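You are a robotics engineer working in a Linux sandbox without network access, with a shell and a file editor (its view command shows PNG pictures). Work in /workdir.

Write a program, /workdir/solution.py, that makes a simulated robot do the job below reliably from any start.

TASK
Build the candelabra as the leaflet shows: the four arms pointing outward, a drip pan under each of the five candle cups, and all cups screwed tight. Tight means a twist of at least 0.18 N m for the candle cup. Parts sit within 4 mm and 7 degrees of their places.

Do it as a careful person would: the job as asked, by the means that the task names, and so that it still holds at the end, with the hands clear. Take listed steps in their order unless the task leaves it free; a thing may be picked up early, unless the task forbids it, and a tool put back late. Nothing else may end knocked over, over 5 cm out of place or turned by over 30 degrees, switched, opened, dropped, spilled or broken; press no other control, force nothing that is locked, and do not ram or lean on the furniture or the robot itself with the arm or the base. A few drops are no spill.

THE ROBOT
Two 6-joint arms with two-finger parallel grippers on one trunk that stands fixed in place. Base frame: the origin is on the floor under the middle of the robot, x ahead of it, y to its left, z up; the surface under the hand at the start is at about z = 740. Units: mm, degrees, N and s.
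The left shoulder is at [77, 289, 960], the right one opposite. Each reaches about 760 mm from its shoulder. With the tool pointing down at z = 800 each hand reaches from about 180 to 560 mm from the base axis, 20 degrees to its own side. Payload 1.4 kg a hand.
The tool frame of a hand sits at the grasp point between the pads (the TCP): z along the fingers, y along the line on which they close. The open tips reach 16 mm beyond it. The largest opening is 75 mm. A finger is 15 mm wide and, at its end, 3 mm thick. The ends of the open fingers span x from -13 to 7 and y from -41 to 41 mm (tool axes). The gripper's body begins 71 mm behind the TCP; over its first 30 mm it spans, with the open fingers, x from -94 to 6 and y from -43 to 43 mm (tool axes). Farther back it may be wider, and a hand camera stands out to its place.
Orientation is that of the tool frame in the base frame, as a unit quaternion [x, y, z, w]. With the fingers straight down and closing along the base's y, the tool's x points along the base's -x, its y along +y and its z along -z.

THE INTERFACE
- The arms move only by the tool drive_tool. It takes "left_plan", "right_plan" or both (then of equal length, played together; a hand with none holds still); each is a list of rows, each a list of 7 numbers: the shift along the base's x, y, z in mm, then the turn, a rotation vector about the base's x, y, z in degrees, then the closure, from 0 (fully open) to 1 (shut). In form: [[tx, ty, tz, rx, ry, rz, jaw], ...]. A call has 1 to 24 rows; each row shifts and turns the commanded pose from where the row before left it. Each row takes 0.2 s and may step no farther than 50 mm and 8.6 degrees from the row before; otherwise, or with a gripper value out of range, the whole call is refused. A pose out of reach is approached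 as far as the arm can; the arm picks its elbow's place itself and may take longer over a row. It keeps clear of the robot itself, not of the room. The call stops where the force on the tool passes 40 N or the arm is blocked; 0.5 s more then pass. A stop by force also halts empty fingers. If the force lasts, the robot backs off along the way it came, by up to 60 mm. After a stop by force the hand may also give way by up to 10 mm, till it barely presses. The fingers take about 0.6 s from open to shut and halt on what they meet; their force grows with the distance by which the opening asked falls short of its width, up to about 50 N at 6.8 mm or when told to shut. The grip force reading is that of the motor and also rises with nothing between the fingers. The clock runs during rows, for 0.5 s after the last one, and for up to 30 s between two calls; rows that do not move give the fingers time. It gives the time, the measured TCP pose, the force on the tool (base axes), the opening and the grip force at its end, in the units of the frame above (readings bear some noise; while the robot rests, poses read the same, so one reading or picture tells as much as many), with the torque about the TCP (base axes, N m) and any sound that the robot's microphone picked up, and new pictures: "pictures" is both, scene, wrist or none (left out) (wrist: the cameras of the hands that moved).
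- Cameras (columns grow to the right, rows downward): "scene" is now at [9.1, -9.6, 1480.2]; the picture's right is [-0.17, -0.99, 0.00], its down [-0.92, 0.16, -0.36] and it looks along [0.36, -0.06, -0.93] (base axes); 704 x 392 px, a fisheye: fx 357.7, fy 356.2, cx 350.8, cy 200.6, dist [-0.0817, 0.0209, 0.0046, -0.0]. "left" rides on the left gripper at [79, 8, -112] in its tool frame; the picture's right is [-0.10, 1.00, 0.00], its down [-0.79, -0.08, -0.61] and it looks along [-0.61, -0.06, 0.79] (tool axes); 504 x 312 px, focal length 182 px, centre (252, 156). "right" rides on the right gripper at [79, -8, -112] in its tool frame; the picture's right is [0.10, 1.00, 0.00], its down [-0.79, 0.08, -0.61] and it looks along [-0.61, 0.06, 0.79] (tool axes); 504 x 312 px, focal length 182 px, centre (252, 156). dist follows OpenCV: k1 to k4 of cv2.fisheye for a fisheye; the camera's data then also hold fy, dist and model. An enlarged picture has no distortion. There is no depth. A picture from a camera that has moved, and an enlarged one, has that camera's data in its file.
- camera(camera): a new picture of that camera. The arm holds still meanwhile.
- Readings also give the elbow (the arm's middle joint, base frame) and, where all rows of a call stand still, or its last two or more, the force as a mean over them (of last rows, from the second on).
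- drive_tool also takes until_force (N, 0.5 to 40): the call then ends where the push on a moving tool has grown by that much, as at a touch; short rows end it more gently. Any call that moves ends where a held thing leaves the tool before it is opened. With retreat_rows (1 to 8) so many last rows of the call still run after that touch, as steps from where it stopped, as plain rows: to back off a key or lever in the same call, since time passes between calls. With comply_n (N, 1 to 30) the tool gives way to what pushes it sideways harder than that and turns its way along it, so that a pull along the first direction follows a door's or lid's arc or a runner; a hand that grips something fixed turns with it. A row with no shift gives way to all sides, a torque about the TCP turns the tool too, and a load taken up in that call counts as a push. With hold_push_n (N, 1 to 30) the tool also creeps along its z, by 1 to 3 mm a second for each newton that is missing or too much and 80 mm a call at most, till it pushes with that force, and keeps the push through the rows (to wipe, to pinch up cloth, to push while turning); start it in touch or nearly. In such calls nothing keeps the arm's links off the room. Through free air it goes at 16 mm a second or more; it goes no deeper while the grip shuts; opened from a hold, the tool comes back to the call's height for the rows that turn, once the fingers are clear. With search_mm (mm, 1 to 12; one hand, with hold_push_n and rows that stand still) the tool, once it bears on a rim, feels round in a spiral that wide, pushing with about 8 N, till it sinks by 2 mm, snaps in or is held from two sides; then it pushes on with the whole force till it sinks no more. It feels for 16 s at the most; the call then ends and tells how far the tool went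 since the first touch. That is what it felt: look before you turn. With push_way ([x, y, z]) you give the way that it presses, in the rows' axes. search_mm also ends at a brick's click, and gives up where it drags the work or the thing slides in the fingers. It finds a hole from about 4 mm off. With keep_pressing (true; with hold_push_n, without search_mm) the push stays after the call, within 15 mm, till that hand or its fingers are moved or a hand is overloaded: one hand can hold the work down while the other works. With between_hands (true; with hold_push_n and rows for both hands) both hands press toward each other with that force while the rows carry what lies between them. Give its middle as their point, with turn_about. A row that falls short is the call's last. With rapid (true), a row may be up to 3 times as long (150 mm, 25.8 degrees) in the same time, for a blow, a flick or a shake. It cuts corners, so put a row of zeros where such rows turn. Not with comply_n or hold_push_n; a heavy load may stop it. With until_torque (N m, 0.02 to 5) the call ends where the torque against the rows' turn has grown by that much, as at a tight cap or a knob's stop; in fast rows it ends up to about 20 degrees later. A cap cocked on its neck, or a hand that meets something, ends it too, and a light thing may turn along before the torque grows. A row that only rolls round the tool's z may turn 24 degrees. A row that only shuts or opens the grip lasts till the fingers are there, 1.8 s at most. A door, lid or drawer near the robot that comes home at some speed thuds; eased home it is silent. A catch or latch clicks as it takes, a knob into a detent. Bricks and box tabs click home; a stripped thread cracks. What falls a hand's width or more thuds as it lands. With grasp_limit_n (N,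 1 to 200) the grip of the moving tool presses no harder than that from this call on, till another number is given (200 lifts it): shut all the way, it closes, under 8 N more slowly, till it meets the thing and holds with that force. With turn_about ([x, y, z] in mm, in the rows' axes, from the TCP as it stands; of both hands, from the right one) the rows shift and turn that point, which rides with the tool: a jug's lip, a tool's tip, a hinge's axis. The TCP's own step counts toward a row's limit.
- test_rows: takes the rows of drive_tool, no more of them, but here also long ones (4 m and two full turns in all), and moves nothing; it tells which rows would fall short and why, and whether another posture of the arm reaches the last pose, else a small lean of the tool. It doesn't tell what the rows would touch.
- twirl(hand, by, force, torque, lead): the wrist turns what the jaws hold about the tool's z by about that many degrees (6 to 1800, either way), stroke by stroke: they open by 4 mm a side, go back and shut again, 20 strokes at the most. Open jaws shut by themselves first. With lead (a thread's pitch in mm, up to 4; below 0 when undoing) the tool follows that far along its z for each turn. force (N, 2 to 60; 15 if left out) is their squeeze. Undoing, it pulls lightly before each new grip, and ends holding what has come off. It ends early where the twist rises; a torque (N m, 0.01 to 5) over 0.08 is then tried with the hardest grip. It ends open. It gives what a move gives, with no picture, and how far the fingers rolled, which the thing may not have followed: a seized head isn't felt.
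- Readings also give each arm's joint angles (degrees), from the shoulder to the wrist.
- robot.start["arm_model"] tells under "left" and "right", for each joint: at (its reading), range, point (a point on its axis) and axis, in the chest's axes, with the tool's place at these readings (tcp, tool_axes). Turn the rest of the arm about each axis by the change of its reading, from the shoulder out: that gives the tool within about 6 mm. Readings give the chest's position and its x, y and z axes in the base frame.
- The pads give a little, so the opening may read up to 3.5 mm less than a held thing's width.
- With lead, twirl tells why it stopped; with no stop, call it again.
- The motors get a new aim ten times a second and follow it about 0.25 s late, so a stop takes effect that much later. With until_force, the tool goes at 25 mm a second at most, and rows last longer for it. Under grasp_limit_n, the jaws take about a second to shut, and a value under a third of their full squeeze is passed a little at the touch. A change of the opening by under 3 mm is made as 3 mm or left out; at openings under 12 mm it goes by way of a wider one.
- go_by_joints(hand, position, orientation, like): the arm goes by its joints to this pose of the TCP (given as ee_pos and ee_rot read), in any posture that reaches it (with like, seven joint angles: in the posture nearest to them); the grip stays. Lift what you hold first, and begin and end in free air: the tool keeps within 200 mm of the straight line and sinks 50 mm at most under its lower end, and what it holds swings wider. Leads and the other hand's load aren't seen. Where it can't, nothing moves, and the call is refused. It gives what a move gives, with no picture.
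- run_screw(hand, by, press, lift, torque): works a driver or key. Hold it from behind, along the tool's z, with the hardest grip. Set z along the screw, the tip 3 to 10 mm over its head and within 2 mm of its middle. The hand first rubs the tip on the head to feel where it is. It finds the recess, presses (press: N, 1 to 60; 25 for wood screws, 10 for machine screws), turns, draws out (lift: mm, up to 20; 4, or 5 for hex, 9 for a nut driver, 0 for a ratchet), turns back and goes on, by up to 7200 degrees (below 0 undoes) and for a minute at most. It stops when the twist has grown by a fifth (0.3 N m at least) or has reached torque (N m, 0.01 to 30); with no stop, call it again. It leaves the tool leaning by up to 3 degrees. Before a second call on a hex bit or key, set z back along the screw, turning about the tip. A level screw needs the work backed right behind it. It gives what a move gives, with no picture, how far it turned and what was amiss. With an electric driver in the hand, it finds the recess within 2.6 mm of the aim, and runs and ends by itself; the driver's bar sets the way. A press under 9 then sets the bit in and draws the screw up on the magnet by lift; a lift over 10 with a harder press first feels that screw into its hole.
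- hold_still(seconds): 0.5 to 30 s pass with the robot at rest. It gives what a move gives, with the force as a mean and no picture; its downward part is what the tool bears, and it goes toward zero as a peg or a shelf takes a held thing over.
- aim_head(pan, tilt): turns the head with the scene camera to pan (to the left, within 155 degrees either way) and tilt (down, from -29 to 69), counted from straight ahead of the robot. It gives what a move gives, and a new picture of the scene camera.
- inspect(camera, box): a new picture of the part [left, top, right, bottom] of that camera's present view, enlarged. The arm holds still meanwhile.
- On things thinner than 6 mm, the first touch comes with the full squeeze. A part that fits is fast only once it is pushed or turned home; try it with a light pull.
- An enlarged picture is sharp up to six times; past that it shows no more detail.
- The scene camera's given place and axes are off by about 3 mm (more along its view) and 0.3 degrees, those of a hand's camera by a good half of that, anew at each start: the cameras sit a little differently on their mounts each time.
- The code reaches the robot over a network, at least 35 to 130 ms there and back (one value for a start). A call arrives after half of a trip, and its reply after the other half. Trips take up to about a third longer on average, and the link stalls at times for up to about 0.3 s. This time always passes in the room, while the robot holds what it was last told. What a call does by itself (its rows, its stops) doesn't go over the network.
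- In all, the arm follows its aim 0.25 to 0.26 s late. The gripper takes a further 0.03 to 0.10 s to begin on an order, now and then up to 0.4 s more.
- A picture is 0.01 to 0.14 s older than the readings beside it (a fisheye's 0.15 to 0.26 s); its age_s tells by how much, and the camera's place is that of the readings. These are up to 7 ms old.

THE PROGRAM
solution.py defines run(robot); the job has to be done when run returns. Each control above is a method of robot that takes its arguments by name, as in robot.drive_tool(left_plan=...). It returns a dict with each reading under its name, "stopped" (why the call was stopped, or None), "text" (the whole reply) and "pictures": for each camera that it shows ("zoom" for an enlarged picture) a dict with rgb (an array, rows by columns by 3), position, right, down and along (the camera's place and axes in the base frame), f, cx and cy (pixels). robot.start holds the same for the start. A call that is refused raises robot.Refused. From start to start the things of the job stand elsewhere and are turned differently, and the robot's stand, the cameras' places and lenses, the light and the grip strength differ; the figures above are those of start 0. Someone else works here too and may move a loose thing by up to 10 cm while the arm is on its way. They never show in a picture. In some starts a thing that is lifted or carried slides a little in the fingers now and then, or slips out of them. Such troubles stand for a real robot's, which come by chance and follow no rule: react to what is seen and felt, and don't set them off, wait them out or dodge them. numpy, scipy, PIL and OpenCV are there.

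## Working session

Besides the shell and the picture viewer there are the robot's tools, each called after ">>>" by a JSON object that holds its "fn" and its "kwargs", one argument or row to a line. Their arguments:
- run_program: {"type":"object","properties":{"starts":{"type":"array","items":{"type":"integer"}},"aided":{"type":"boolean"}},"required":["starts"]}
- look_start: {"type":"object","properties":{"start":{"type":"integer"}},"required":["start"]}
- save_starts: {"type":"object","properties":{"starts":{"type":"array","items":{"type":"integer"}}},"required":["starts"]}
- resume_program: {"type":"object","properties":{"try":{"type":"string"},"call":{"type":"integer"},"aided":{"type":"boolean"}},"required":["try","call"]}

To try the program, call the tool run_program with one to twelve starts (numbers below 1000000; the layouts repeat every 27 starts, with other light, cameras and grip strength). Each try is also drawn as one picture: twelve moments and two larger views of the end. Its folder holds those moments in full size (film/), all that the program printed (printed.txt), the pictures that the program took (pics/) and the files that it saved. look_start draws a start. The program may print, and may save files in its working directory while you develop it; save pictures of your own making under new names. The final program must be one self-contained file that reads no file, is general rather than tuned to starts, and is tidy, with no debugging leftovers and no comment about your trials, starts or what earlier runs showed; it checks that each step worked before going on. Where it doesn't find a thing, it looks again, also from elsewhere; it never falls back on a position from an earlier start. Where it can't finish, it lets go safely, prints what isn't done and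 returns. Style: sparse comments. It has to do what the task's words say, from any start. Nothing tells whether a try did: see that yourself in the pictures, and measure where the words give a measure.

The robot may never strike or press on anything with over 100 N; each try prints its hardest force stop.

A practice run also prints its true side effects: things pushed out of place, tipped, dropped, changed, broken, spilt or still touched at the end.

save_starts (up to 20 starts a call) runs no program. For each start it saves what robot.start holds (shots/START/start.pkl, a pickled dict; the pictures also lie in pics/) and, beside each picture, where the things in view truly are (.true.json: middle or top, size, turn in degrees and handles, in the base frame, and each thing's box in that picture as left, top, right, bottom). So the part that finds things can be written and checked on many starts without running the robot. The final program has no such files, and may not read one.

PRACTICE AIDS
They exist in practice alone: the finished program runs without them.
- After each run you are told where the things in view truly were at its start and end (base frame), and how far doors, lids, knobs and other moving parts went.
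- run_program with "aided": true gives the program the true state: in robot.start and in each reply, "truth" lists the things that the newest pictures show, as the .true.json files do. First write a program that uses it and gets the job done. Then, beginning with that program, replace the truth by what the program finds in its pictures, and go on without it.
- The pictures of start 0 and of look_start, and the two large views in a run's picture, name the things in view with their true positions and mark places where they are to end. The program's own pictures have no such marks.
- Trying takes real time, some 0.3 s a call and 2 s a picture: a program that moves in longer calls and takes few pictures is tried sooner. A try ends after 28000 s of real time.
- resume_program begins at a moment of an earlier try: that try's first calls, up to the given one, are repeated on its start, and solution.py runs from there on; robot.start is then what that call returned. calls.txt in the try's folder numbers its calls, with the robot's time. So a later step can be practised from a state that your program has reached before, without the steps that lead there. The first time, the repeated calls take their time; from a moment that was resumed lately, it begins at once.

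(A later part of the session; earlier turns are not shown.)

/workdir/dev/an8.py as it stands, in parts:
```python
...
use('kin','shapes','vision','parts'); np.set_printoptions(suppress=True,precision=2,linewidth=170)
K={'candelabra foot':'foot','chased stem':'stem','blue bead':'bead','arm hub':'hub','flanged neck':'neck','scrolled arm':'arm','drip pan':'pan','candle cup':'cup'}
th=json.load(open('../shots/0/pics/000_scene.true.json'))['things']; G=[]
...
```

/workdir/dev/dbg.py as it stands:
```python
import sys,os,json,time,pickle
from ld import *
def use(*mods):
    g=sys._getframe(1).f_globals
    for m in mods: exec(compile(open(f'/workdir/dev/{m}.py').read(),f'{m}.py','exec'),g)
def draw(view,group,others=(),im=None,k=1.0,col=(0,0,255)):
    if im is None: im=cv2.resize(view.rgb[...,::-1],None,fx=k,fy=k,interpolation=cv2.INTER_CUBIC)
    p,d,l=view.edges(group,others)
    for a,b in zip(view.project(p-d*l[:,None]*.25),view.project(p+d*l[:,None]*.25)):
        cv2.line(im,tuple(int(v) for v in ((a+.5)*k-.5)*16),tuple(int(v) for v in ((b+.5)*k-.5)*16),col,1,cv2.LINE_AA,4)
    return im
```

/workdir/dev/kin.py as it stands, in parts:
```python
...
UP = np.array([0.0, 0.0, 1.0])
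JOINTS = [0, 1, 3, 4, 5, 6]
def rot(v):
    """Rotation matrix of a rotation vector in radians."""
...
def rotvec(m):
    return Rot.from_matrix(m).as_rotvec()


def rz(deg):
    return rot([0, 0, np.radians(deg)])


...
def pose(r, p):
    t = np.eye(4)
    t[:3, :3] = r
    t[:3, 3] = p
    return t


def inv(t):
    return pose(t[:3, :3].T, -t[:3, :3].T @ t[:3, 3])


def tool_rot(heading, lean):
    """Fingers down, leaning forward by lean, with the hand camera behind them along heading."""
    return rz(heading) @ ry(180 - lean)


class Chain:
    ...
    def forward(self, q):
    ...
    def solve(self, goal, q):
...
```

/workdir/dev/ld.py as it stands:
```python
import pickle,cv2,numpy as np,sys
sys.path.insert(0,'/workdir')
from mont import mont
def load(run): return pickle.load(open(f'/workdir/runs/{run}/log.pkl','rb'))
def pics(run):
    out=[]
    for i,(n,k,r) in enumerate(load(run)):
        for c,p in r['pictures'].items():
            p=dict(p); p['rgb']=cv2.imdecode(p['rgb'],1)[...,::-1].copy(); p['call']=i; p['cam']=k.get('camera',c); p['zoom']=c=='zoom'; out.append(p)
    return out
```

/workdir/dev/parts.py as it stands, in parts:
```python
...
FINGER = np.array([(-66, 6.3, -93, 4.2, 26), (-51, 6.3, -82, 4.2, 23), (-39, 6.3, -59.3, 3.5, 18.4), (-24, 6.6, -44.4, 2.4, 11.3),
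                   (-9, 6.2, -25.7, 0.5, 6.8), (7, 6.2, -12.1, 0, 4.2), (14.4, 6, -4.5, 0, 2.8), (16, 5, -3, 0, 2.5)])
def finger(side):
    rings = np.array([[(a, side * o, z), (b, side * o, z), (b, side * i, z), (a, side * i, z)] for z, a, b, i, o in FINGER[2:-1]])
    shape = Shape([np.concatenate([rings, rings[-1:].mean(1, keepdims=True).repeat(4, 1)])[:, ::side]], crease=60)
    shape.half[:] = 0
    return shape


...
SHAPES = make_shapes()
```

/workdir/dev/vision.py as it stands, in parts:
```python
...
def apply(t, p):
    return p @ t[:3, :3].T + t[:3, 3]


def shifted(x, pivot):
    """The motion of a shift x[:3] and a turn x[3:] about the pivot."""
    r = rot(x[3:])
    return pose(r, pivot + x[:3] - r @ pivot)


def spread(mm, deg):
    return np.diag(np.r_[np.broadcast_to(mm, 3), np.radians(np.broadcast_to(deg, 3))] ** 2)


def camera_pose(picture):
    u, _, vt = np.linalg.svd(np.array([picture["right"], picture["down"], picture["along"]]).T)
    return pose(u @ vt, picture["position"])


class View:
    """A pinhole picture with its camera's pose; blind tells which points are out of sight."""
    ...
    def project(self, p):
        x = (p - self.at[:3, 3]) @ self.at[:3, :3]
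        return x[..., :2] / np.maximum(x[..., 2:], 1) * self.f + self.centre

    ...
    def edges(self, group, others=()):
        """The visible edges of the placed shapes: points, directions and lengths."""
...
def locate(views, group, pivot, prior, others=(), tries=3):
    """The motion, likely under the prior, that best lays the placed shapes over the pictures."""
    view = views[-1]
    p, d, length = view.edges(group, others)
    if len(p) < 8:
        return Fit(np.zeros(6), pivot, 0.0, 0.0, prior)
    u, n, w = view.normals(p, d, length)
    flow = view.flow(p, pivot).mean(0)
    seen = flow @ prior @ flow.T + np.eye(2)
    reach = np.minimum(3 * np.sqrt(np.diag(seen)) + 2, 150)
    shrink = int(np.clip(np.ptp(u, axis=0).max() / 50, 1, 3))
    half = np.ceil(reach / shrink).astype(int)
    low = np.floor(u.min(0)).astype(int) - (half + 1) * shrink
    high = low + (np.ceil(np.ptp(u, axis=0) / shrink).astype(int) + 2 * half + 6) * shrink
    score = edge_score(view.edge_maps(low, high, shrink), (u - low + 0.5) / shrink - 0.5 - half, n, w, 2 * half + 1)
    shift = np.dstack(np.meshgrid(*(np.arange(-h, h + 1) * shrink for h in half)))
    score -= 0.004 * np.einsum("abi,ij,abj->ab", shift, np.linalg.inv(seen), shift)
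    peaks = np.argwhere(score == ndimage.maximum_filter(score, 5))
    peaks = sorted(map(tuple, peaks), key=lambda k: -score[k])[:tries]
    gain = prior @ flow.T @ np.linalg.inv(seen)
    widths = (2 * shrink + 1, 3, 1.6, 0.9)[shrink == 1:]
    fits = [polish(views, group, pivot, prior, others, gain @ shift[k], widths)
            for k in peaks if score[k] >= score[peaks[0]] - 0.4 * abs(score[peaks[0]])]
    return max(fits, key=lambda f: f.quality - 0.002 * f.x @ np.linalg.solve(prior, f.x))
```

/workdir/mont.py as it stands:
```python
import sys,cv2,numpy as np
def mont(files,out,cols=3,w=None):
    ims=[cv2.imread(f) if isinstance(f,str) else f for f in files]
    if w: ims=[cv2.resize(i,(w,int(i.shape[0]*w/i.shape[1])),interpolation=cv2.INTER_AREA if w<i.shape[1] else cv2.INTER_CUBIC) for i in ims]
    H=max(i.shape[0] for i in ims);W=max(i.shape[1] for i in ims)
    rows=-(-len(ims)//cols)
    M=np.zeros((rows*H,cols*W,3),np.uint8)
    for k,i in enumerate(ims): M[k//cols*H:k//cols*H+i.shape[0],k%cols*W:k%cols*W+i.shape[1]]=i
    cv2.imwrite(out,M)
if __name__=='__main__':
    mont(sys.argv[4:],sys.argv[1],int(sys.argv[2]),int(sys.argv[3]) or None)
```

```bash
cd /workdir; head -60 runs/005_start0/printed.txt | cut -c1-170; python3 - <<'E'
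import sys; sys.path.insert(0,'dev')
from ld import *
L=load('007_start0'); print(L[9][1]); print(L[8][1]); print(L[8][2]['text'])
E
```

```text
(array([0.4, 0.5, 0.9]), array([0.2, 0.1, 0. ]))
zero (array([0.5, 0.7, 1. ]), array([0.1, 0.1, 0.1]))
zero (array([0.5, 0.7, 1. ]), array([0.1, 0.1, 0.1]))
zero (array([0.5, 0.7, 1. ]), array([0.1, 0.1, 0.1]))
[1, 0, 0] [1.2 0.8 0.8] [0.1 0.  0.2] [-1.0, -0.4, -0.1]
[1, 0, 0] [2.6 0.7 0.5] [0.1 0.1 0.1] [-2.5, 1.0, -0.3]
[1, 0, 0] [3.3 0.6 0.6] [0.1 0.  0.1] [-1.3, 0.1, -0.7]
[1, 0, 0] [4.5 0.6 0.6] [0.1 0.  0.2] [-1.0, 0.2, -0.4]
[1, 0, 0] [5.9 0.5 0.3] [0.1 0.  0.2] [-1.7, 0.9, -0.7]
[1, 0, 0] [6.  0.4 0.3] [0.1 0.  0.2] [-1.5, 0.3, -0.2]
[-1, 0, 0] [6.  0.4 0.4] [0.1 0.  0.2] [-1.3, -0.7, -0.3]
[-1, 0, 0] [ 4.1  0.5 -0.6] [0.2 0.1 0.1] [2.9, -1.5, -0.4]
[-1, 0, 0] [ 4.1  0.5 -0.7] [0.2 0.2 0.1] [1.7, -0.4, 0.1]
[-1, 0, 0] [ 2.5  0.8 -0.8] [0.2 0.2 0.1] [2.4, 0.8, -0.4]
[-1, 0, 0] [ 2.5  0.8 -0.8] [0.2 0.2 0.1] [1.0, -0.8, 0.4]
[-1, 0, 0] [ 0.3  0.5 -0.3] [0.2 0.1 0. ] [1.0, -0.2, -0.1]
[0, 1, 0] [ 0.7  1.6 -0.8] [0.2 0.2 0.1] [1.4, 0.1, 0.1]
[0, 1, 0] [ 0.7  1.6 -0.7] [0.2 0.2 0.1] [1.5, -1.4, -0.3]
[0, 1, 0] [ 0.5  3.1 -1. ] [0.2 0.2 0.1] [1.8, -0.3, 0.1]
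[0, 1, 0] [ 0.6  4.1 -0.9] [0.2 0.2 0.1] [1.1, -1.2, -0.4]
[0, 1, 0] [ 0.9  5.  -0.2] [0.2 0.1 0.1] [0.9, -0.1, -0.5]
[0, 1, 0] [ 0.9  6.  -0.5] [0.2 0.1 0.1] [0.5, -0.8, -0.2]
[0, -1, 0] [ 0.8  6.  -0.5] [0.2 0.1 0.1] [-0.1, -0.5, 0.4]
[0, -1, 0] [ 0.7  5.3 -0.5] [0.2 0.1 0. ] [-0.2, -0.5, -0.1]
[0, -1, 0] [ 0.1  4.  -0.5] [ 0.2  0.1 -0.1] [0.3, 0.3, -0.2]
[0, -1, 0] [ 0.2  3.3 -0.6] [ 0.2  0.1 -0.1] [-0.3, 0.8, 0.1]
[0, -1, 0] [ 0.1  1.8 -0.5] [ 0.1  0.1 -0.1] [-0.6, -0.1, 0.4]
[0, -1, 0] [ 0.   1.4 -0.5] [ 0.1  0.1 -0.1] [-1.1, 0.5, 0.2]
[0, 0, -1] [ 0.1  1.1 -0.8] [ 0.1  0.  -0.1] [0.5, -0.1, 0.1]
[0, 0, -1] [ 0.4  0.6 -2. ] [0.1 0.  0. ] [1.3, 0.2, 0.8]
[0, 0, -1] [ 0.5  1.  -2.4] [0.1 0.  0. ] [0.2, -0.3, 1.2]
[0, 0, -1] [ 0.7  0.8 -3.5] [0.1 0.1 0. ] [0.6, -0.2, 0.9]
[0, 0, -1] [ 0.1  0.7 -4.9] [0.1 0.1 0. ] [1.9, -0.2, 0.8]
[0, 0, -1] [-0.3  0.7 -5.4] [0.1 0.1 0.1] [1.4, -0.1, 0.5]
[0, 0, 1] [ 0.2  0.2 -5.4] [0.1 0.1 0. ] [-1.0, 0.5, -0.2]
[0, 0, 1] [-0.1  0.7 -5.1] [0.2 0.2 0.1] [0.3, 0.6, -1.0]
[0, 0, 1] [ 0.4  0.6 -3.7] [0.1 0.1 0. ] [2.4, -0.3, 0.3]
[0, 0, 1] [ 0.4  0.8 -3.5] [0.1 0.1 0.1] [-0.5, -0.4, -0.8]
[0, 0, 1] [ 0.6  0.8 -2.3] [0.1 0.1 0.1] [-0.4, -0.2, -0.8]
[0, 0, 1] [ 1.  0. -1.] [0.1 0.1 0. ] [-0.4, 0.8, 0.0]
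(330, 200, 880, 0, 0) [-0.6  0.4  1.3] [0.1 0.  0. ] [0.8, -0.4, 0.8] [-0.02, 0.02, 0.05] [17.7, 16.3, 0.0, 108.8, 54.9, 90.1, 17.7]
(420, 250, 860, 0, 0) [-0.6  1.3 -0.5] [-0.1 -0.1  0.3] [-2.8, -0.6, 0.4] [0.02, -0.02, -0.01] [6.8, 33.7, 0.0, 88.5, 57.7, 89.9, 7.1]
(420, 250, 860, 40, 0) [-0.1 -1.2 -0.7] [ 0.   0.3 -0.4] [1.2, 0.3, -0.3] [0.01, 0.02, -0.03] [3.4, 31.7, 0.0, 91.8, 56.8, 90.0, 43.0]
(420, 250, 860, -40, 0) [0.2 0.1 0.2] [0.  0.1 0.4] [0.1, 0.4, 0.5] [0.04, -0.01, 0.0] [11.2, 32.9, 0.0, 89.6, 57.6, 89.9, -28.4]
(420, 250, 860, -85, 0) [0.3 0.3 0.9] [-0.3  0.3  0.1] [2.2, -0.2, 0.3] [0.01, 0.0, 0.01] [14.2, 27.5, 0.0, 97.8, 54.8, 89.6, -70.6]
(480, 300, 850, 0, 20) [ 0.3 -1.3  1.2] [ 0.2 -0.1 -0.3] [0.1, 0.0, 0.3] [-0.02, 0.07, -0.01] [0.2, 28.8, 0.0, 98.1, 33.0, 90.1, -0.2]
(520, 330, 850, 0, 35) [0.1 1.2 0. ] [0.3 0.4 0.2] [-0.3, 0.2, -0.6] [-0.01, 0.01, 0.01] [-4.3, 27.1, 0.0, 105.6, 12.7, 88.0, -3.5]
(350, 330, 850, 0, 0) [ 0.6 -0.9 -0.5] [-0.2 -0.3 -0. ] [0.1, -0.7, 1.1] [0.01, 0.01, 0.0] [-5.1, 20.3, 0.0, 111.2, 48.2, 89.7, -5.1]
(300, 250, 850, 0, 0) [-0.9 -0.7  0.3] [-0.2  0.5 -0.2] [2.1, -0.8, 0.1] [0.0, 0.0, -0.05] [10.0, 11.4, 0.0, 123.0, 46.0, 89.8, 9.8]
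(330, 60, 850, -40, 0) [ 0.6  0.7 -0.1] [-0.2 -0.5  0.4] [-1.9, 1.0, -0.3] [0.03, -0.01, -0.01] [41.4, 33.8, 0.0, 90.6, 55.1, 90.2, 1.7]
(380, -100, 850, -50, 25) [-0.8 -0.3  1.1] [ 0.1  0.3 -0.1] [0.9, -0.5, -0.2] [0.07, -0.02, -0.01] [51.4, 44.9, 0.0, 72.4, 38.0, 90.4, 1.3]
(350, 100, 980, -30, 10) [ 1.3 -0.9  0. ] [-0.  -0.3  0.2] [1.8, -1.7, 0.4] [-0.01, 0.01, 0.0] [34.4, 18.2, 0.0, 82.5, 69.1, 90.9, 4.5]
(470, 30, 980, -30, 30) [-2.1  1.2  1.2] [0.4 0.3 0.1] [-3.2, 1.5, -0.3] [0.03, 0.07, -0.02] [33.8, 31.4, 0.0, 66.3, 52.7, 92.1, 3.2]
(470, 30, 980, -30, 50) [ 1.5 -0.4 -0.4] [-0.2 -0.1 -0.1] [2.7, -1.1, 1.0] [0.0, 0.03, 0.01] [34.1, 15.1, 0.0, 99.5, 15.4, 92.9, 2.6]
(350, 150, 900, -30, 20) [0.6 0.4 0.1] [ 0.1 -0.6 -0.1] [2.2, -0.7, 0.2] [0.03, 0.01, 0.02] [27.3, 5.6, 0.0, 117.1, 36.9, 89.4, -2.8]
(330, 200, 880, 0, 0) [ 0.1  0.5 -0.1] [-0.2  0.2 -0.2] [-2.1, 0.7, 0.3] [-0.01, -0.04, -0.05] [17.4, 16.7, 0.0, 108.7, 54.7, 89.8, 17.2]
{'left_plan': [[0.016666666666670455, -0.06666666666666288, 20.850000000000005, -0.03819690623305247, -0.057295359349579876, -0.05729535934957872, 1], [0.016666666666670455, -0.06666666666666288, 20.850000000000005, -0.03819690623305247, -0.057295359349579876, -0.05729535934957872, 1], [0.016666666666670455, -0.06666666666666288, 20.850000000000005, -0.03819690623305247, -0.057295359349579876, -0.05729535934957872, 1], [0.016666666666670455, -0.06666666666666288, 20.850000000000005, -0.03819690623305247, -0.057295359349579876, -0.05729535934957872, 1], [0.016666666666670455, -0.06666666666666288, 20.850000000000005, -0.03819690623305247, -0.057295359349579876, -0.05729535934957872, 1], [0.016666666666670455, -0.06666666666666288, 20.850000000000005, -0.03819690623305247, -0.057295359349579876, -0.05729535934957872, 1]]}
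{'left_plan': [[0, 0, 0, 0, 0, 0, 1], [0, 0, 0, 0, 0, 0, 1], [0, 0, 0, 0, 0, 0, 1]], 'grasp_limit_n': 20}
clock: 17.3
left_ee_pos: [500.9, 292.4, 774.9]
left_ee_rot: [-0.003, 1.0, 0.002, -0.003]
left_ft_force: [1.4, 0.2, 0.3]
left_mean force: [0.52, -0.06, -0.06]
left_torque: [0.0, -0.03, -0.02]
left_gripper_width: 28.4
left_grip_force: 18.9
left_joint angles: [1.0, 59.4, 0.0, 62.8, 58.2, 90.2, 1.3]
left_elbow: [306.9, 296.1, 1093.8]
right_ee_pos: [248.9, -400.1, 980.7]
right_ee_rot: [0.003, 1.0, -0.004, -0.002]
right_ft_force: [-1.2, 0.5, 0.4]
right_mean force: [-0.47, 0.13, -0.2]
right_torque: [-0.04, -0.03, 0.0]
right_gripper_width: 74.9
right_grip_force: 0.0
right_joint angles: [-23.0, -4.0, 0.0, 108.4, 75.7, 90.5, -22.6]
right_elbow: [61.1, -301.0, 1223.0]
left joints allow a turn about the tool's z of: [120.0, -120.0]
chest position: [-0.0, 0.0, 960.2]
chest axes: [[1.0, 0.0, 0.0], [0.0, 1.0, 0.0], [0.0, 0.0, 1.0]]
head pan, tilt: [0.1, 45.1]
```

```bash
cd /workdir/dev; python3 - <<'E'
from dbg import *
use('kin'); np.set_printoptions(suppress=True,precision=1,linewidth=170)
rd=lambda r,h='left':pose(Rot.from_quat(r[h+'_ee_rot']).as_matrix(),r[h+'_ee_pos'])
for run in ('005_start0','007_start0'):
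  L=load(run); C=rd(L[0][2]); n=0
  for i,(nm,k,r) in enumerate(L):
    if 'left_plan' in k:
        for w in k['left_plan']: C=pose(rot(np.radians(w[3:6]))@C[:3,:3],C[:3,3]+w[:3])
        T=rd(r); n+=1
        if (run[2]=='5' and i>42) or (run[2]=='7' and n%6==0): print(i,T[:3,3]-C[:3,3],np.degrees(rotvec(T[:3,:3]@C[:3,:3].T)),r['left_ft_force'],r['stopped'])
E
```

```text
43 [0.4 0.4 0.3] [0.2 0.1 0. ] [0.8, -0.4, 0.8] None
44 [-0.2  1.7 -0.2] [0.1 0.  0.3] [-2.8, -0.6, 0.4] None
45 [-0.3  0.5 -0.9] [ 0.1  0.3 -0. ] [1.2, 0.3, -0.3] None
46 [-0.1  0.6 -0.7] [0.4 0.1 0.3] [0.1, 0.4, 0.5] None
47 [0.2 0.9 0.2] [-0.   0.1  0.4] [2.2, -0.2, 0.3] None
48 [ 0.5 -0.4  1.4] [-0.1 -0.2  0.1] [0.1, 0.0, 0.3] None
49 [0.6 0.8 1.4] [0.2 0.3 0.3] [-0.3, 0.2, -0.6] None
50 [ 1.2 -0.1  0.9] [ 0.1 -0.1  0.1] [0.1, -0.7, 1.1] None
51 [ 0.3 -0.8  1.2] [-0.1  0.4 -0.1] [2.1, -0.8, 0.1] None
52 [ 0.9 -0.1  1.1] [-0.  -0.2  0.2] [-1.9, 1.0, -0.3] None
53 [ 0.1 -0.4  2.2] [-0.   0.3  0.2] [0.9, -0.5, -0.2] None
54 [ 0.1 -0.6  0.8] [ 0.2  0.3 -0.1] [-3.8, 4.2, -2.5] None
55 [ 1.4 -1.5  0.8] [-0.   0.   0.2] [1.8, -1.7, 0.4] None
56 [-0.7 -0.3  2. ] [0.4 0.3 0.3] [-3.2, 1.5, -0.3] None
57 [ 0.8 -0.7  1.6] [0.1 0.3 0.2] [2.7, -1.1, 1.0] None
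58 [ 1.4 -0.3  1.7] [ 0.3 -0.3  0.1] [2.2, -0.7, 0.2] None
59 [1.5 0.2 1.6] [ 0.2  0.1 -0.3] [-2.1, 0.7, 0.3] None
9 [-0.7  0.3 -3.4] [-0.1  0.3  0.1] [0.3, 0.1, -2.1] None
25 [-0.8  0.2  0.6] [ 0.2  0.2 -0. ] [-1.4, 1.0, -2.1] None
31 [-0.3 -0.3  0.9] [0.1 0.2 0.2] [1.2, -1.3, 1.3] None
39 [-0.5  0.1  0.2] [-0.1 -0.1  0. ] [1.7, -1.3, -0.9] None
53 [-0.8  0.4  0.3] [-0.1 -0.2  0.3] [-2.5, 2.6, -2.6] None
59 [-1.6  1.5  0.9] [ 0.2  0.2 -0.1] [-0.2, 0.2, 0.1] None
67 [-1.5  1.4 -6.3] [1.1 1.1 0.1] [1.6, -0.2, -0.4] None
81 [-0.9  1.   0.8] [-0.1 -0.2 -0.2] [0.1, 0.5, -0.2] None
87 [-0.1  1.4  1.4] [ 0.1 -0.1 -0.1] [-1.7, 0.5, 1.7] None
95 [  4.   -4.4 -16. ] [2.8 2.4 0. ] [0.4, -1.2, -2.7] None
109 [-6.1  2.3 -2.8] [-0.2  1.3  0.1] [0.7, -0.2, -2.2] None
115 [-0.9  0.4 -0.1] [0.  0.  0.3] [0.2, 0.0, 0.6] None
124 [-1.8  2.5 -3. ] [0.4 0.3 0.5] [-1.6, 0.1, -2.1] None
137 [-1.5  0.3 -0.5] [ 0.1 -0.1 -0.3] [0.2, 0.4, 0.7] None
144 [-0.5  1.2 -0.2] [ 0.2 -0.1  0.2] [-0.6, 0.6, -0.3] None
152 [-1.2  1.6 -2. ] [0.2 0.2 0.7] [1.2, -0.1, -0.1] None
165 [-0.7  1.9 -1.4] [-0.   0.3  0.1] [0.1, 0.1, -1.2] None
186 [-0.4  0.3 -0.2] [-0.4 -0.1  0.4] [-0.1, -0.4, -1.7] None
```

```bash
cd /workdir/dev; cat > world.py <<'E'


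TABLE = 740.0


def lever(r, origin, pivot):
    """Takes a shift and turn given in the axes r about the origin to base axes about the pivot."""
    h = np.zeros((6, 6))
    h[:3, :3] = h[3:, 3:] = r
    h[:3, 3:] = np.cross(r.T, pivot - origin).T
    return h


class Belief:
    """One Gaussian over the errors in the poses of all hands, cameras and things."""

    def __init__(self):
        self.cov, self.bodies = np.zeros((0, 0)), []

    def add(self, body, cov):
        self.bodies.append(body)
        self.cov = block_diag(self.cov, cov)
        return slice(len(self.cov) - len(cov), len(self.cov))

    def fade(self, slot, keep, noise):
        self.cov[slot] *= keep
        self.cov[:, slot] *= keep
        self.cov[slot, slot] += noise

    def update(self, h, info, evidence, floor):
        """Takes in a measurement of h @ errors, given in information form, with extra noise floor."""
        gain = self.cov @ h.T @ np.linalg.inv(np.eye(6) + info @ (h @ self.cov @ h.T + floor))
        self.cov -= gain @ info @ h @ self.cov
        self.cov = (self.cov + self.cov.T) / 2
        change = gain @ evidence
        for body in self.bodies:
            body.correct(change[body.slot])


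class Body:
    """Something with an uncertain pose relative to its parent, or to the base."""

    def __init__(self, belief, parent, local, cov, middle=(0, 0, 0)):
        self.belief, self.parent, self.local, self.middle = belief, parent, local, np.array(middle, float)
        self.slot = belief.add(self, cov)

    @property
    def pose(self):
        return self.parent.pose @ self.local if self.parent else self.local

    @property
    def centre(self):
        return apply(self.pose, self.middle)

    def put(self, parent, local, cov):
        self.parent, self.local = parent, local
        self.belief.fade(self.slot, 0, cov)

    def loosen(self, cov):
        self.belief.fade(self.slot, 1, cov)

    def twist(self, pivot):
        h = self.parent.twist(pivot) if self.parent else np.zeros((6, len(self.belief.cov)))
        h[:, self.slot] += lever(self.parent.pose[:3, :3] if self.parent else np.eye(3), self.centre, pivot)
        return h

    def correct(self, x):
        self.local = shifted(x, apply(self.local, self.middle)) @ self.local


class Thing(Body):
    def __init__(self, belief, kind, local, cov):
        self.kind, self.shape, self.built = kind, SHAPES[kind], False
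        super().__init__(belief, None, local, cov, self.shape.middle)

    @property
    def cloud(self):
        return apply(self.pose, self.shape.cloud)


class Camera(Body):
    def __init__(self, robot, belief, name, parent, local, cov):
        super().__init__(belief, parent, local, cov)
        self.robot, self.name, self.lens = robot, name, robot.start["pictures"][name]
        self.size = np.array(self.lens["rgb"].shape[1::-1])

    def pixels(self, p):
        x, lens = apply(inv(self.pose), p), self.lens
        if lens.get("model") != "fisheye":
            return x[:, :2] / np.maximum(x[:, 2:], 1) * lens["f"] + [lens["cx"], lens["cy"]]
        r = np.hypot(x[:, :1], x[:, 1:2]) + 1e-9
        a = np.arctan2(r, x[:, 2:])
        a = a * np.polyval([*lens["dist"][::-1], 1], a * a)
        return x[:, :2] / r * a * [lens["f"], lens["fy"]] + [lens["cx"], lens["cy"]]

    def view(self, points, margin):
        """An enlarged picture of the points with a margin in mm."""
        u = np.clip(self.pixels(points), 0, self.size)
        margin *= self.lens["f"] / np.linalg.norm(points.mean(0) - self.pose[:3, 3])
        aspect = np.ones(2) if self.name == "scene" else self.size / self.size[1]
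        half = np.minimum(aspect * max(((np.ptp(u, axis=0) / 2 + margin) / aspect).max(), 55 if self.name == "scene" else 26), self.size / 2)
        middle = np.clip((u.min(0) + u.max(0)) / 2, half, self.size - half)
        box = np.round(np.r_[middle - half, middle + half]).astype(int).tolist()
        picture = self.robot.inspect(camera=self.name, box=box)["pictures"]["zoom"]
        if self.name == "scene":
            self.parent.local = camera_pose(picture)
        view = View(picture["rgb"], self.pose, picture["f"], picture["cx"], picture["cy"])
        view.camera = self
        return view
E
cat > hand.py <<'E'


OPEN = 75.0


def hull_planes(corners, count=12):
    planes = np.unique(np.round(ConvexHull(corners).equations, 4), axis=0)
    return planes[np.arange(count) % len(planes)]


def hand_pieces():
    """Convex pieces of the hand in tool axes: their corners, and the finger that each rides on."""
    pieces = []
    for side in (1, -1):
        for pair in ((0, 1), (1, 3), (3, 4), (4, 7)):
            pieces.append(([(x, side * y, z) for z, a, b, i, o in FINGER[list(pair)] for x in (a, b) for y in (i, o)], side))
    for x, y, z in [((-94, 6), 44, (-66, -92)), ((-94, -14), 31, (-92, -115)), ((-76, -13), 31, (-115, -200)),
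                    ((-15, 79), 10, (-116, -136)), ((63, 95), 24, (-95, -130)), ((-100, 10), 50, (-200, -300))]:
        pieces.append((list(itertools.product(x, (-y, y), z)), 0))
    return np.array([p for p, _ in pieces], float), np.array([side for _, side in pieces])


CORNERS, RIDES = hand_pieces()
PLANES = np.array([hull_planes(c) for c in CORNERS])


def hand_planes(narrow, wide):
    """The pieces' faces, with the fingers swept between two openings."""
    planes = PLANES.copy()
    slide = planes[..., 1] * RIDES[:, None] / 2
    planes[..., 3] -= np.maximum(slide * narrow, slide * wide)
    return planes


def hand_gap(at, points, narrow, wide):
    """Roughly the least distance from the hand at that pose to the points."""
    if not len(points):
        return np.inf
    planes = hand_planes(narrow, wide)
    return (planes[..., :3] @ apply(inv(at), points).T + planes[..., 3:]).max(1).min()


def hand_corners(at, width):
    return apply(at, (CORNERS + RIDES[:, None, None] * [0, width / 2, 0]).reshape(-1, 3))


def crossed(planes, points, eye, margin):
    """Which rays from the points to the eye pass through one of the convex pieces."""
    a = planes[..., :3] @ points.T + planes[..., 3:] - margin
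    b = (planes[..., :3] @ eye + planes[..., 3] - margin)[..., None]
    t = a / np.where(a == b, 1e-9, a - b)
    enter = np.where(a > 0, np.where(b > 0, 2, t), 0).max(1)
    leave = np.where((a <= 0) & (b > 0), t, 1).min(1)
    return (enter < leave).any(0)


def gap_between(a, b):
    return np.linalg.norm(b[:3, 3] - a[:3, 3]), np.degrees(np.linalg.norm(rotvec(b[:3, :3] @ a[:3, :3].T)))


def raised(t, dz):
    return pose(t[:3, :3], t[:3, 3] + dz * UP)


class Hand(Body):
    """An arm whose true pose is its reading plus joint offsets, sag and a passing rest."""

    REST = spread(1.2, 0.35)
    JITTER = spread(0.3, 0.12)

    def __init__(self, robot, belief, side):
        self.robot, self.side, self.sign = robot, side, 1 if side == "left" else -1
        self.chain = Chain(robot.start["arm_model"][side], np.array(robot.start["chest position"]))
        self.error, self.opening, self.held = np.zeros(21), OPEN, None
        self.belief, self.parent, self.middle = belief, None, np.zeros(3)
        self.slot = belief.add(self, block_diag(np.eye(6) * 1.8 ** 2, np.eye(6), np.eye(3) * 9, self.REST))
        self.rest = slice(self.slot.stop - 6, self.slot.stop)
        self.take(robot.start)
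        mount = inv(self.read) @ camera_pose(robot.start["pictures"][side])
        self.camera = Camera(robot, belief, side, self, mount, spread([1.9, 1.2, 2.1], 0.2))

    def take(self, reply):
        side = self.side
        self.read = pose(Rot.from_quat(reply[side + "_ee_rot"]).as_matrix(), reply[side + "_ee_pos"])
        self.q = np.array(reply[side + "_joint angles"])[JOINTS]
        self.width = reply[side + "_gripper_width"]
        self.force = np.array(reply.get(side + "_mean force", reply[side + "_ft_force"]))
        self.torque = np.array(reply[side + "_torque"])
        self.basis = self.error_basis(self.q)
        self.correct(0)

    def error_basis(self, q):
        t, points, axes = self.chain.forward(q)
        jac = np.radians(np.vstack([np.cross(axes, t[:3, 3] - points).T, axes.T]))
        load = np.cross(axes, apply(t, np.array([-35, 0, -110])) - points)[:, 2] / 300
        return np.hstack([jac, jac * load, np.eye(6)[:, :3], np.eye(6)])

    def correct(self, x):
        self.error = self.error + x
        self.local = shifted(self.basis @ self.error, self.read[:3, 3]) @ self.read

    def twist(self, pivot):
        h = np.zeros((6, len(self.belief.cov)))
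        h[:, self.slot] = lever(np.eye(3), self.local[:3, 3], pivot) @ self.basis
        return h

    def reading_for(self, goal, q):
        x = self.error_basis(q) @ self.error
        return pose(rot(-x[3:]) @ goal[:3, :3], goal[:3, 3] - x[:3])

    def joints_for(self, goal, q):
        """The joint readings that put the hand at the goal, or None."""
        for _ in range(2):
            q = self.chain.solve(self.reading_for(goal, q), q)
            if q is None:
                return None
        return q

    def covers(self, points, eye, own):
        back = inv(self.pose)
        planes = hand_planes(self.width, self.width)
        return crossed(planes[:9] if own else planes, apply(back, points), apply(back, eye), 0.6 if own else 3)

    def note(self, reply):
        before = self.read
        self.take(reply)
        mm, deg = gap_between(before, self.read)
        keep = np.exp(-(mm / 200) ** 2 - (deg / 45) ** 2)
        self.correct(np.r_[np.zeros(15), self.error[15:] * (keep - 1)])
        self.belief.fade(self.rest, keep, (1 - keep ** 2) * self.REST + min(1, mm / 10 + deg / 2) * self.JITTER)
        return reply

    def play(self, rows, **options):
        for i in range(0, len(rows), 24):
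            plan = [[*map(float, row), float(np.clip(1 - self.opening / OPEN, 0, 1))] for row in rows[i:i + 24]]
            reply = self.note(self.robot.drive_tool(**{self.side + "_plan": plan}, **options))
            if reply["stopped"]:
                return reply["stopped"]
        return None

    def follow(self, readings, mm, deg, **options):
        """Steps from the present reading through the given ones, so a steady sag is made up for."""
        rows = []
        for a, b in zip([self.read, *readings], readings):
            step = np.r_[b[:3, 3] - a[:3, 3], np.degrees(rotvec(b[:3, :3] @ a[:3, :3].T))]
            count = int(np.ceil(max(np.linalg.norm(step[:3]) / mm, np.linalg.norm(step[3:]) / deg, 0.01)))
            rows += [step / count] * count
        return self.play(rows, **options)

    def move(self, *goals, mm=12, deg=4, **options):
        readings, q = [], self.q
        for goal in goals:
            solved = self.joints_for(goal, q)
            q = q if solved is None else solved
            readings.append(self.reading_for(goal, q))
        return self.follow(readings, mm, deg, **options)

    def settle(self, goal, mm, deg=0.7, tries=4, point=(0, 0, 0)):
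        for _ in range(tries):
            off = np.linalg.norm(apply(goal, np.array(point)) - apply(self.pose, np.array(point)))
            if off < mm and gap_between(self.pose, goal)[1] < deg:
                break
            self.move(goal, mm=6)

    def grip(self, opening, **options):
        self.opening = opening
        return self.play([np.zeros(6)] * 3, **options)
E
cat > rec.py <<'E'


import pickle, time
LOG=[]
class Rec:
    def __init__(s,robot): s.r=robot; s.start=robot.start; s.Refused=robot.Refused; s.n=0; s.clock=0; LOG.append(('start',{},strip(robot.start)))
    def __getattr__(s,name):
        f=getattr(s.r,name)
        def g(**kw):
            r=f(**kw); s.n+=1; s.clock=r.get('clock',s.clock); LOG.append((name,kw,strip(r)))
            if r.get('stopped'): print('   STOP',s.n,name,r['stopped'])
            for l in r['text'].split('\n'):
                if any(w in l for w in ('sound','thud','click','crack','heard')): print('   HEARD',s.n,l)
            return r
        return g
def strip(r):
    r=dict(r); r['pictures']={k:{a:(b if a!='rgb' else cv2.imencode('.png',b[...,::-1])[1]) for a,b in p.items()} for k,p in (r.get('pictures') or {}).items()}; return r
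def dump(): pickle.dump(LOG,open('log.pkl','wb'))
np.set_printoptions(suppress=True,precision=2,linewidth=170)
def draw(view,group,others=(),im=None,k=1.0,col=(0,0,255)):
    if im is None: im=cv2.resize(view.rgb[...,::-1],None,fx=k,fy=k,interpolation=cv2.INTER_CUBIC)
    p,d,l=view.edges(group,others)
    for a,b in zip(view.project(p-d*l[:,None]*.25),view.project(p+d*l[:,None]*.25)):
        cv2.line(im,tuple(int(v) for v in ((a+.5)*k-.5)*16),tuple(int(v) for v in ((b+.5)*k-.5)*16),col,1,cv2.LINE_AA,4)
    return im
E
cat > head.py <<'E'
import itertools

import cv2
import numpy as np
from scipy import ndimage
from scipy.linalg import block_diag
from scipy.spatial import ConvexHull
from scipy.spatial.transform import Rotation as Rot

E
sed -i '1,3d' kin.py; sed -i '1,2d' shapes.py; head -3 kin.py shapes.py
cat > mk.sh <<'E'
#!/bin/bash
cd /workdir/dev; cat head.py kin.py shapes.py > ../solution.py; printf '\n\n' >> ../solution.py; cat vision.py parts.py world.py hand.py "$@" >> ../solution.py; python3 -m py_compile ../solution.py
E
sed -i 's/^def use(\*mods):/def use(*mods):\n    mods=("head",)+mods/' dbg.py
./mk.sh; python3 -c "
import sys;sys.path.insert(0,'..');import time;t=time.time();import solution as s;print(time.time()-t,[len(s.np.unique(p,axis=0)) for p in s.PLANES],{k:len(v.cloud) for k,v in s.SHAPES.items()})"
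```

```text
==> kin.py <==
UP = np.array([0.0, 0.0, 1.0])
JOINTS = [0, 1, 3, 4, 5, 6]


==> shapes.py <==


def lathe(profile, x=0.0, sides=48):
0.3456857204437256 [6, 6, 6, 6, 6, 6, 6, 6, 6, 6, 6, 6, 6, 6] {'foot': 1694, 'stem': 428, 'bead': 232, 'hub': 544, 'neck': 408, 'pan': 352, 'cup': 314, 'arm': 306, 'rack': 598}
```

```bash
cd /workdir/dev; cat > bench.py <<'E'


# Where the pads take an upright part: x, z on the part, how far along the fingers, and the width there.
GRIPS = {
    "foot": [(0, 150, 3, 5.6)], "stem": [(0, 18, 6, 30.4)], "bead": [(0, 9, 11, 35)], "hub": [(0, 15, 5, 47)],
    "neck": [(0, 16.5, 9, 22.2)], "pan": [(0, 12, 8, 48)], "cup": [(0, 26, 4, 29)],
    "arm": [(32, 15, 7, 7.2), (26, 18, 5, 7.2), (39, 14, 8, 7.2), (21, 23, 3, 7.2)],
}
ON_TABLE = spread([1.5, 1.5, 0.2], [0.1, 0.1, 3])


class Failed(Exception):
    pass


def grasp_pose(contact, depth, heading, lean):
    r = tool_rot(heading, lean)
    return pose(r, contact - r @ [-2.5, 0, depth])


def bearing(v):
    return np.degrees(np.arctan2(v[1], v[0]))


def wrapped(deg):
    return (deg + 180) % 360 - 180


def aligned(t, axis):
    """The pose turned the least so that its z lies along the axis."""
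    c = np.cross(t[:3, 2], axis)
    return pose(rot(c / (np.linalg.norm(c) + 1e-9) * np.arctan2(np.linalg.norm(c), t[:3, 2] @ axis)) @ t[:3, :3], t[:3, 3])


def standoff(t, height=62):
    return pose(t[:3, :3], t[:3, 3] + height * (UP - 0.6 * t[:3, 2] * [1, 1, 0]))


class Bench:
    """The robot and what it knows of the table."""

    def __init__(self, robot):
        self.robot, self.belief, self.things = robot, Belief(), []
        self.hands = [Hand(robot, self.belief, side) for side in ("left", "right")]
        head = Body(self.belief, None, camera_pose(robot.start["pictures"]["scene"]), spread(0, 0))
        self.scene = Camera(robot, self.belief, "scene", head, np.eye(4), spread([1.8, 1.8, 3], 0.2))
        self.leaflet = np.zeros((0, 3))

    def other(self, hand):
        return self.hands[hand is self.hands[0]]

    def blind(self, points, view):
        return np.any([h.covers(points, view.at[:3, 3], h.camera is view.camera) for h in self.hands], 0)

    def picture(self, camera, points, margin):
        view = camera.view(points, margin)
        view.blind = self.blind
        return view

    def match(self, view, body, group=None, least=0.55):
        """Lays a body over a picture; a good fit corrects it and the camera."""
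        view.at, pivot = view.camera.pose, body.centre
        h = body.twist(pivot) - view.camera.twist(pivot)
        ray = pivot - view.at[:3, 3]
        floor = spread(0.12, 0.25 if group else np.degrees(0.2 / body.shape.radius))
        floor[:3, :3] += np.outer(ray, ray) * 0.004 ** 2
        prior = h @ self.belief.cov @ h.T * 1.5 + 2 * floor
        others = [] if group else [(t.shape, t.pose) for t in self.things if t is not body]
        fit = locate([view], group or [(body.shape, body.pose)], pivot, prior, others)
        fit.good = fit.quality > least and fit.support > 4 and fit.x @ np.linalg.solve(prior, fit.x) < 30
        if fit.good:
            sharp = np.linalg.inv(fit.cov)
            self.belief.update(h, sharp - np.linalg.inv(prior), sharp @ fit.x, floor)
        return fit

    def look(self, camera, thing, margin=8):
        return self.match(self.picture(camera, thing.cloud, margin), thing)

    def calibrate(self, hand):
        group = [(finger(s), hand.pose @ pose(np.eye(3), [0, s * hand.width / 2, 0])) for s in (1, -1)]
        view = hand.camera.view(np.vstack([apply(t, shape.cloud) for shape, t in group]), 2)
        return self.match(view, hand, group, 0.4)

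    def obstacles(self, near, reach, skip=()):
        clouds = [t.cloud for t in self.things if t not in skip and np.linalg.norm(t.centre - near) < reach + t.shape.radius]
        return np.vstack([self.leaflet, *clouds])

    def clearance(self, hand, at, width):
        """How far the hand and its load would be from everything else."""
        held = hand.held
        points = self.obstacles(at[:3, 3], 260, [held])
        corners = hand_corners(at, width)
        other = self.other(hand)
        gap = min(hand_gap(at, points, width, width), corners[:, 2].min() - TABLE,
                  hand_gap(other.pose, corners, other.width, other.width) - 25,
                  hand_gap(at, hand_corners(other.pose, other.width), width, width) - 25)
        if held:
            load = apply(at @ held.local, held.shape.cloud)
            points = points[np.linalg.norm(points - load.mean(0), axis=1) < held.shape.radius + 70]
            gap = min(gap, load[:, 2].min() - TABLE, cKDTree(load).query(points)[0].min() if len(points) else gap)
        return gap

    def reachable(self, hand, goal):
        q = hand.joints_for(goal, hand.seed(goal))
        return q if q is not None and (np.abs(q - hand.chain.range.T).min(0) > [5, 5, 15, 5, 5, 5]).all() else None

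    def lifted(self, hand, t, height):
        """Joints for a pose at least that high, drawn in toward the shoulder as far as it takes."""
        inward = (hand.chain.point[0] - t[:3, 3]) * [1, 1, 0]
        for share in (0, 0.08, 0.16, 0.25, 0.35):
            q = self.reachable(hand, pose(t[:3, :3], t[:3, 3] + share * inward + max(0, height - t[2, 3]) * UP))
            if q is not None:
                return q
        return None

    def travel(self, hand, goal):
        """Goes to the goal by the lowest clear way."""
        end = hand.joints_for(goal, hand.seed(goal))
        if end is None:
            raise Failed("out of reach")
        width = max(hand.width, hand.opening)
        first, last = (self.clearance(hand, t, width) for t in (hand.pose, goal))
        best = None
        for height in TABLE + np.array([0, 90, 130, 180, 230, 270, 310]):
            stops = [hand.q, *(self.lifted(hand, t, height) for t in (hand.pose, goal) if t[2, 3] < height), end]
            stops = [q for q in stops if q is not None]
            way = [a + (b - a) * s for a, b in zip(stops, stops[1:])
                   for s in np.linspace(0, 1, int(np.abs(b - a).max() / 3.5) + 2)[1:]]
            readings = [hand.chain.forward(q)[0] for q in way]
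            lack = 0
            for q, reading in zip(way, readings):
                at = shifted(hand.error_basis(q) @ hand.error, reading[:3, 3]) @ reading
                wanted = min(22, first - 3 + 0.2 * gap_between(at, hand.pose)[0], last - 3 + 0.2 * gap_between(at, goal)[0])
                lack = max(lack, wanted - self.clearance(hand, at, width))
            if best is None or lack < best[0]:
                best = lack, readings
            if lack <= 0:
                break
        if best[0] > 12:
            raise Failed("no clear way")
        if hand.follow(best[1], 32, 7):
            raise Failed("stopped on the way")
        hand.settle(goal, 2.5, 1.2)

    def park(self, hand):
        goal = pose(tool_rot(-55 * hand.sign, 30), [290, 290 * hand.sign, TABLE + 240])
        if gap_between(hand.pose, goal)[0] > 15:
            self.travel(hand, goal)
E
python3 - <<'E'
s=open('/workdir/dev/hand.py').read()
s=s.replace('''    def joints_for(self, goal, q):''','''    def seed(self, goal):
        out = bearing(goal[:3, 3] - 150 * goal[:3, 2] - self.chain.point[0])
        roll = wrapped(bearing(goal[:3, 1]) - 90 - out)
        return np.array([-self.sign * out, 30, 90, 45, 90, self.sign * np.clip(roll, -100, 100)])

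    def joints_for(self, goal, q):''')
open('/workdir/dev/hand.py','w').write(s)
s=open('/workdir/dev/head.py').read().replace('ConvexHull','ConvexHull, cKDTree'); open('/workdir/dev/head.py','w').write(s)
E
cat > x1.py <<'E'
K={'candelabra foot':'foot','chased stem':'stem','blue bead':'bead','arm hub':'hub','flanged neck':'neck','scrolled arm':'arm','drip pan':'pan','candle cup':'cup'}
class X(Bench):
    def match(s,view,body,group=None,least=.55):
        f=Bench.match(s,view,body,group,least)
        print('     m',s.robot.n,view.camera.name,getattr(body,'kind','fingers'),'q%.2f n%.0f'%(f.quality,f.support),f.x[:3],np.degrees(f.x[3:]),'' if f.good else 'BAD')
        view.at=view.camera.pose
        if not group: view.im=draw(view,[(body.shape,body.pose if f.good else f.move@body.pose)],[(t.shape,t.pose) for t in s.things if t is not body],getattr(view,'im',None),col=(0,0,255) if f.good else (255,0,255)); cv2.imwrite('v%03d.jpg'%s.robot.n,view.im)
        return f
    def near(s,kind,x,y): return min((t for t in s.things if t.kind==kind),key=lambda t:np.linalg.norm(t.centre[:2]-[x,y]))
    def pick(s,hand,t,heading,lean,gi=0,force=25):
        x,z,d,w=GRIPS[t.kind][gi]
        def G(): return grasp_pose(apply(t.pose,np.array([x,0,z])),d,bearing(t.pose[:3,0])+heading if t.kind=='arm' else heading,lean)
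        hand.opening=min(OPEN,w+22); s.travel(hand,standoff(G()))
        s.look(hand.camera,t,22); hand.move(standoff(G(),20),G()); hand.settle(G(),1.5)
        s.look(hand.camera,t); hand.settle(G(),1.0)
        local=inv(hand.pose)@t.pose; hand.grip(0,grasp_limit_n=force); print(' grip',t.kind,hand.width)
        t.put(hand,local,spread([1.2,.8,1.2],[1.5,3,1.5])); hand.held=t
        T=hand.pose.copy(); hand.move(raised(T,25),mm=6); print(' lift',(hand.pose-T)[:3,3],np.degrees(rotvec(hand.pose[:3,:3]@T[:3,:3].T)),hand.force)
        hand.settle(raised(T,25),3,1,tries=6); print(' lift',(hand.pose-T)[:3,3],np.degrees(rotvec(hand.pose[:3,:3]@T[:3,:3].T)),hand.force)
        if t.kind!='foot': hand.move(standoff(T))
        s.look(hand.camera,t)
    def release(s,hand,parent,local,cov,up=62):
        t=hand.held; hand.grip(min(OPEN,hand.width+16)); hand.held=None; t.put(parent,local,cov)
        hand.move(raised(hand.pose,up))
    def put(s,hand,x,y,turn=0):
        t=hand.held; G=lambda h:pose(rz(turn)@aligned(t.pose,UP)[:3,:3],[x,y,TABLE+h])@inv(t.local)
        g=G(0); s.travel(hand,raised(g,25 if t.kind=='foot' else 55)); hand.settle(raised(g,8),1.5); 
        for k in range(12):
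            z=hand.pose[2,3]; hand.move(raised(g,z-g[2,3]-6),mm=3); print('  down',(hand.pose-g)[:3,3],np.degrees(rotvec(hand.pose[:3,:3]@g[:3,:3].T)),hand.force)
            if hand.force[2]>1 and z-hand.pose[2,3]<2: break
        s.release(hand,None,pose(aligned(t.pose,UP)[:3,:3],[*t.pose[:2,3],TABLE]),spread([3,3,.2],[.1,.1,3])); s.look(hand.camera,t)
    def align(s,hand,parent,seat,entry,heading):
        t=hand.held; other=s.other(hand)
        def G(h,heading=None):
            S=parent.pose@seat; r=aligned(t.pose,S[:3,2])[:3,:3] if t.shape.round else S[:3,:3]
            if heading is not None and t.shape.round: r=rz(heading-bearing(hand.pose[:3,1])+90)@r
            return pose(r,S[:3,3]+h*S[:3,2])@inv(t.local)
        def err():
            e=inv(parent.pose@seat)@t.pose; return (parent.pose@seat)[:3,:3]@e[:3,3], np.degrees(rotvec(e[:3,:3] if t.kind=='arm' else (inv(aligned(e,UP))@e)[:3,:3]))
        s.travel(hand,G(entry+32,heading))
        built=[b for b in s.things if b.built]
        v=s.picture(hand.camera,np.vstack([b.cloud for b in built]),10)
        for b in built: s.match(v,b)
        tip=lambda:apply(parent.pose@seat,np.array([[0,0,entry],[0,0,entry-25]]))
        v=s.picture(hand.camera,tip(),25); s.match(v,parent)
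        hand.settle(G(entry+7),.8); s.look(hand.camera,t); v=s.picture(hand.camera,tip(),35); s.match(v,parent); print('  own',*err())
        v=s.picture(other.camera,np.vstack([b.cloud for b in built]),25)
        for b in built: s.match(v,b)
        v=s.picture(other.camera,np.vstack([tip(),t.cloud]),15); s.match(v,parent); s.match(v,t); print('  both',*err())
        hand.settle(G(entry+2.5),.5,point=t.local[:3,3]); print('  set',*err())
        return G,err
    def mount(s,hand,parent,seat,entry,heading,stop=0):
        t=hand.held; G,err=s.align(hand,parent,seat,entry,heading)
        h=entry+2.5
        for k in range(30):
            h0=err()[0][2]; h=max(h0-(6 if k<3 else 12),stop-3); hand.move(G(h),mm=3 if k<3 else 6); print('  in',*err(),hand.force)
            if h0-err()[0][2]<1.5 and hand.force[2]>1 or err()[0][2]<stop+.5 and stop: break
        s.picture(s.other(hand).camera,t.cloud,25)
        if t.kind=='cup': return G,err
        local=seat.copy(); 
        if t.shape.round: local[:3,:3]=aligned(inv(parent.pose)@t.pose,UP)[:3,:3]
        s.release(hand,parent,local,spread([.35,.35,.5],[.6,.6,5 if t.kind=='hub' else 1.5]),max(40,entry-err()[0][2]+30)); t.built=True; s.look(hand.camera,t)
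def setup(robot):
    b=X(robot)
    for t in robot.start['truth']:
        k=K.get(t['name'])
        if not k: continue
        T=pose(rz(t['yaw']),[*t['centre'][:2],740])
        if k=='arm': T=T@pose(np.eye(3),[-33.3,0,0])
        b.things.append(Thing(b.belief,k,T,ON_TABLE))
    for h in b.hands: b.calibrate(h)
    return b
def run(robot):
    robot=Rec(robot)
    try: main(robot)
    finally: dump()
Z=lambda z,x=0,a=0:pose(rz(a),rz(a)@[x,0,z])
E
cat > x2.py <<'E'
def main(robot):
    b=setup(robot); L,R=b.hands
    b.things.append(Thing(b.belief,'cup',pose(np.eye(3),[415,114,740]),ON_TABLE)); b.things.append(Thing(b.belief,'rack',pose(rz(90),[400,220,740]),ON_TABLE*9))
    foot=b.near('foot',0,0)
    for h in b.hands:
        v=b.picture(h.camera,foot.cloud,150)
        for t in [foot,b.near('pan',333,-146),b.near('neck',0,0)]: b.match(v,t)
    b.park(R); b.park(L)
    bead=b.near('bead',0,0); b.pick(L,bead,-40,10); b.put(L,260,-110)
    b.pick(L,foot,-35,30,force=50); b.put(L,345,-5)
    foot.built=True
    b.pick(L,b.near('stem',0,0),0,35); b.mount(L,foot,Z(34),146,-45,stop=62)
    b.pick(L,bead,-60,30); b.mount(L,foot,Z(79),101,-45,stop=28)
    hub=b.near('hub',0,0); b.pick(L,hub,5,35,force=35); b.mount(L,foot,Z(97),83,-45,stop=2)
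    print('hub yaw',bearing(hub.pose[:3,0]))
E
./mk.sh bench.py rec.py x1.py x2.py; python3 -c "
import sys;sys.path.insert(0,'..');from solution import *
class R: start=pickle.load(open('../shots/0/start.pkl','rb'))
b=Bench(R)
for h in b.hands:
  for hd,ln,p in [(-55,30,[290,290,980]),(0,0,[400,300,800]),(60,10,[400,300,800]),(-45,35,[345,0,1000]),(-45,0,[345,0,950]),(0,0,[700,300,800])]:
    g=pose(tool_rot(hd*h.sign,ln),np.array(p)*[1,h.sign,1]); t=time.time(); print(h.seed(g),b.reachable(h,g),round(time.time()-t,4))
"
```

```text
[-15.38  30.    90.    45.    90.   -70.38] [ -7.5  -18.83 120.89  63.02  63.67 -58.99] 0.0018
[-0. 30. 90. 45. 90.  0.] [ -0.    35.04 101.35  43.62  90.    -0.  ] 0.0012
[ 3.95 30.   90.   45.   90.   63.95] [ -2.06  26.66 113.87  34.13  98.46  57.54] 0.0012
[46.85 30.   90.   45.   90.    1.85] [46.71  8.67 94.88 41.47 90.98  1.4 ] 0.0012
[46.47 30.   90.   45.   90.    1.47] None 0.0014
[-0. 30. 90. 45. 90.  0.] None 0.0107
[-15.38  30.    90.    45.    90.   -70.38] [ -7.49 -18.83 120.9   63.    63.67 -58.98] 0.0014
[ 0. 30. 90. 45. 90. -0.] [ -0.    35.05 101.35  43.59  90.    -0.01] 0.0012
[ 3.95 30.   90.   45.   90.   63.95] [ -2.07  26.67 113.89  34.1   98.46  57.53] 0.0012
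[46.85 30.   90.   45.   90.    1.85] [46.71  8.68 94.88 41.45 90.98  1.4 ] 0.0012
[46.47 30.   90.   45.   90.    1.47] None 0.0014
[ 0. 30. 90. 45. 90. -0.] None 0.0106
```

```bash
cd /workdir/dev; sed -i 's/b.put(L,260,-110)/b.put(L,420,-100)/' x2.py; ./mk.sh bench.py rec.py x1.py x2.py; python3 -c "
import sys;sys.path.insert(0,'..');from solution import *
class R: start=pickle.load(open('../shots/0/start.pkl','rb'))
b=Bench(R); im=R.start['pictures']['scene']['rgb']
for y in (-200,0,150):
  u=b.scene.pixels(np.array([[x,y,740.] for x in range(200,320,10)])).astype(int); print([tuple(int(v) for v in im[v,a]) for a,v in u])
"
```

```text
[(66, 66, 60), (62, 61, 56), (64, 65, 58), (63, 63, 58), (66, 64, 61), (65, 65, 59), (17, 23, 19), (35, 43, 38), (31, 38, 34), (34, 43, 37), (35, 43, 38), (34, 44, 38)]
[(60, 60, 55), (59, 57, 54), (56, 56, 52), (54, 54, 49), (55, 55, 51), (56, 58, 53), (19, 27, 23), (38, 47, 41), (36, 45, 42), (38, 47, 41), (40, 50, 45), (42, 51, 46)]
[(68, 68, 65), (67, 67, 63), (66, 66, 61), (65, 64, 60), (62, 61, 57), (65, 65, 61), (29, 34, 30), (32, 42, 37), (32, 41, 37), (31, 40, 37), (30, 37, 35), (29, 37, 33)]
```

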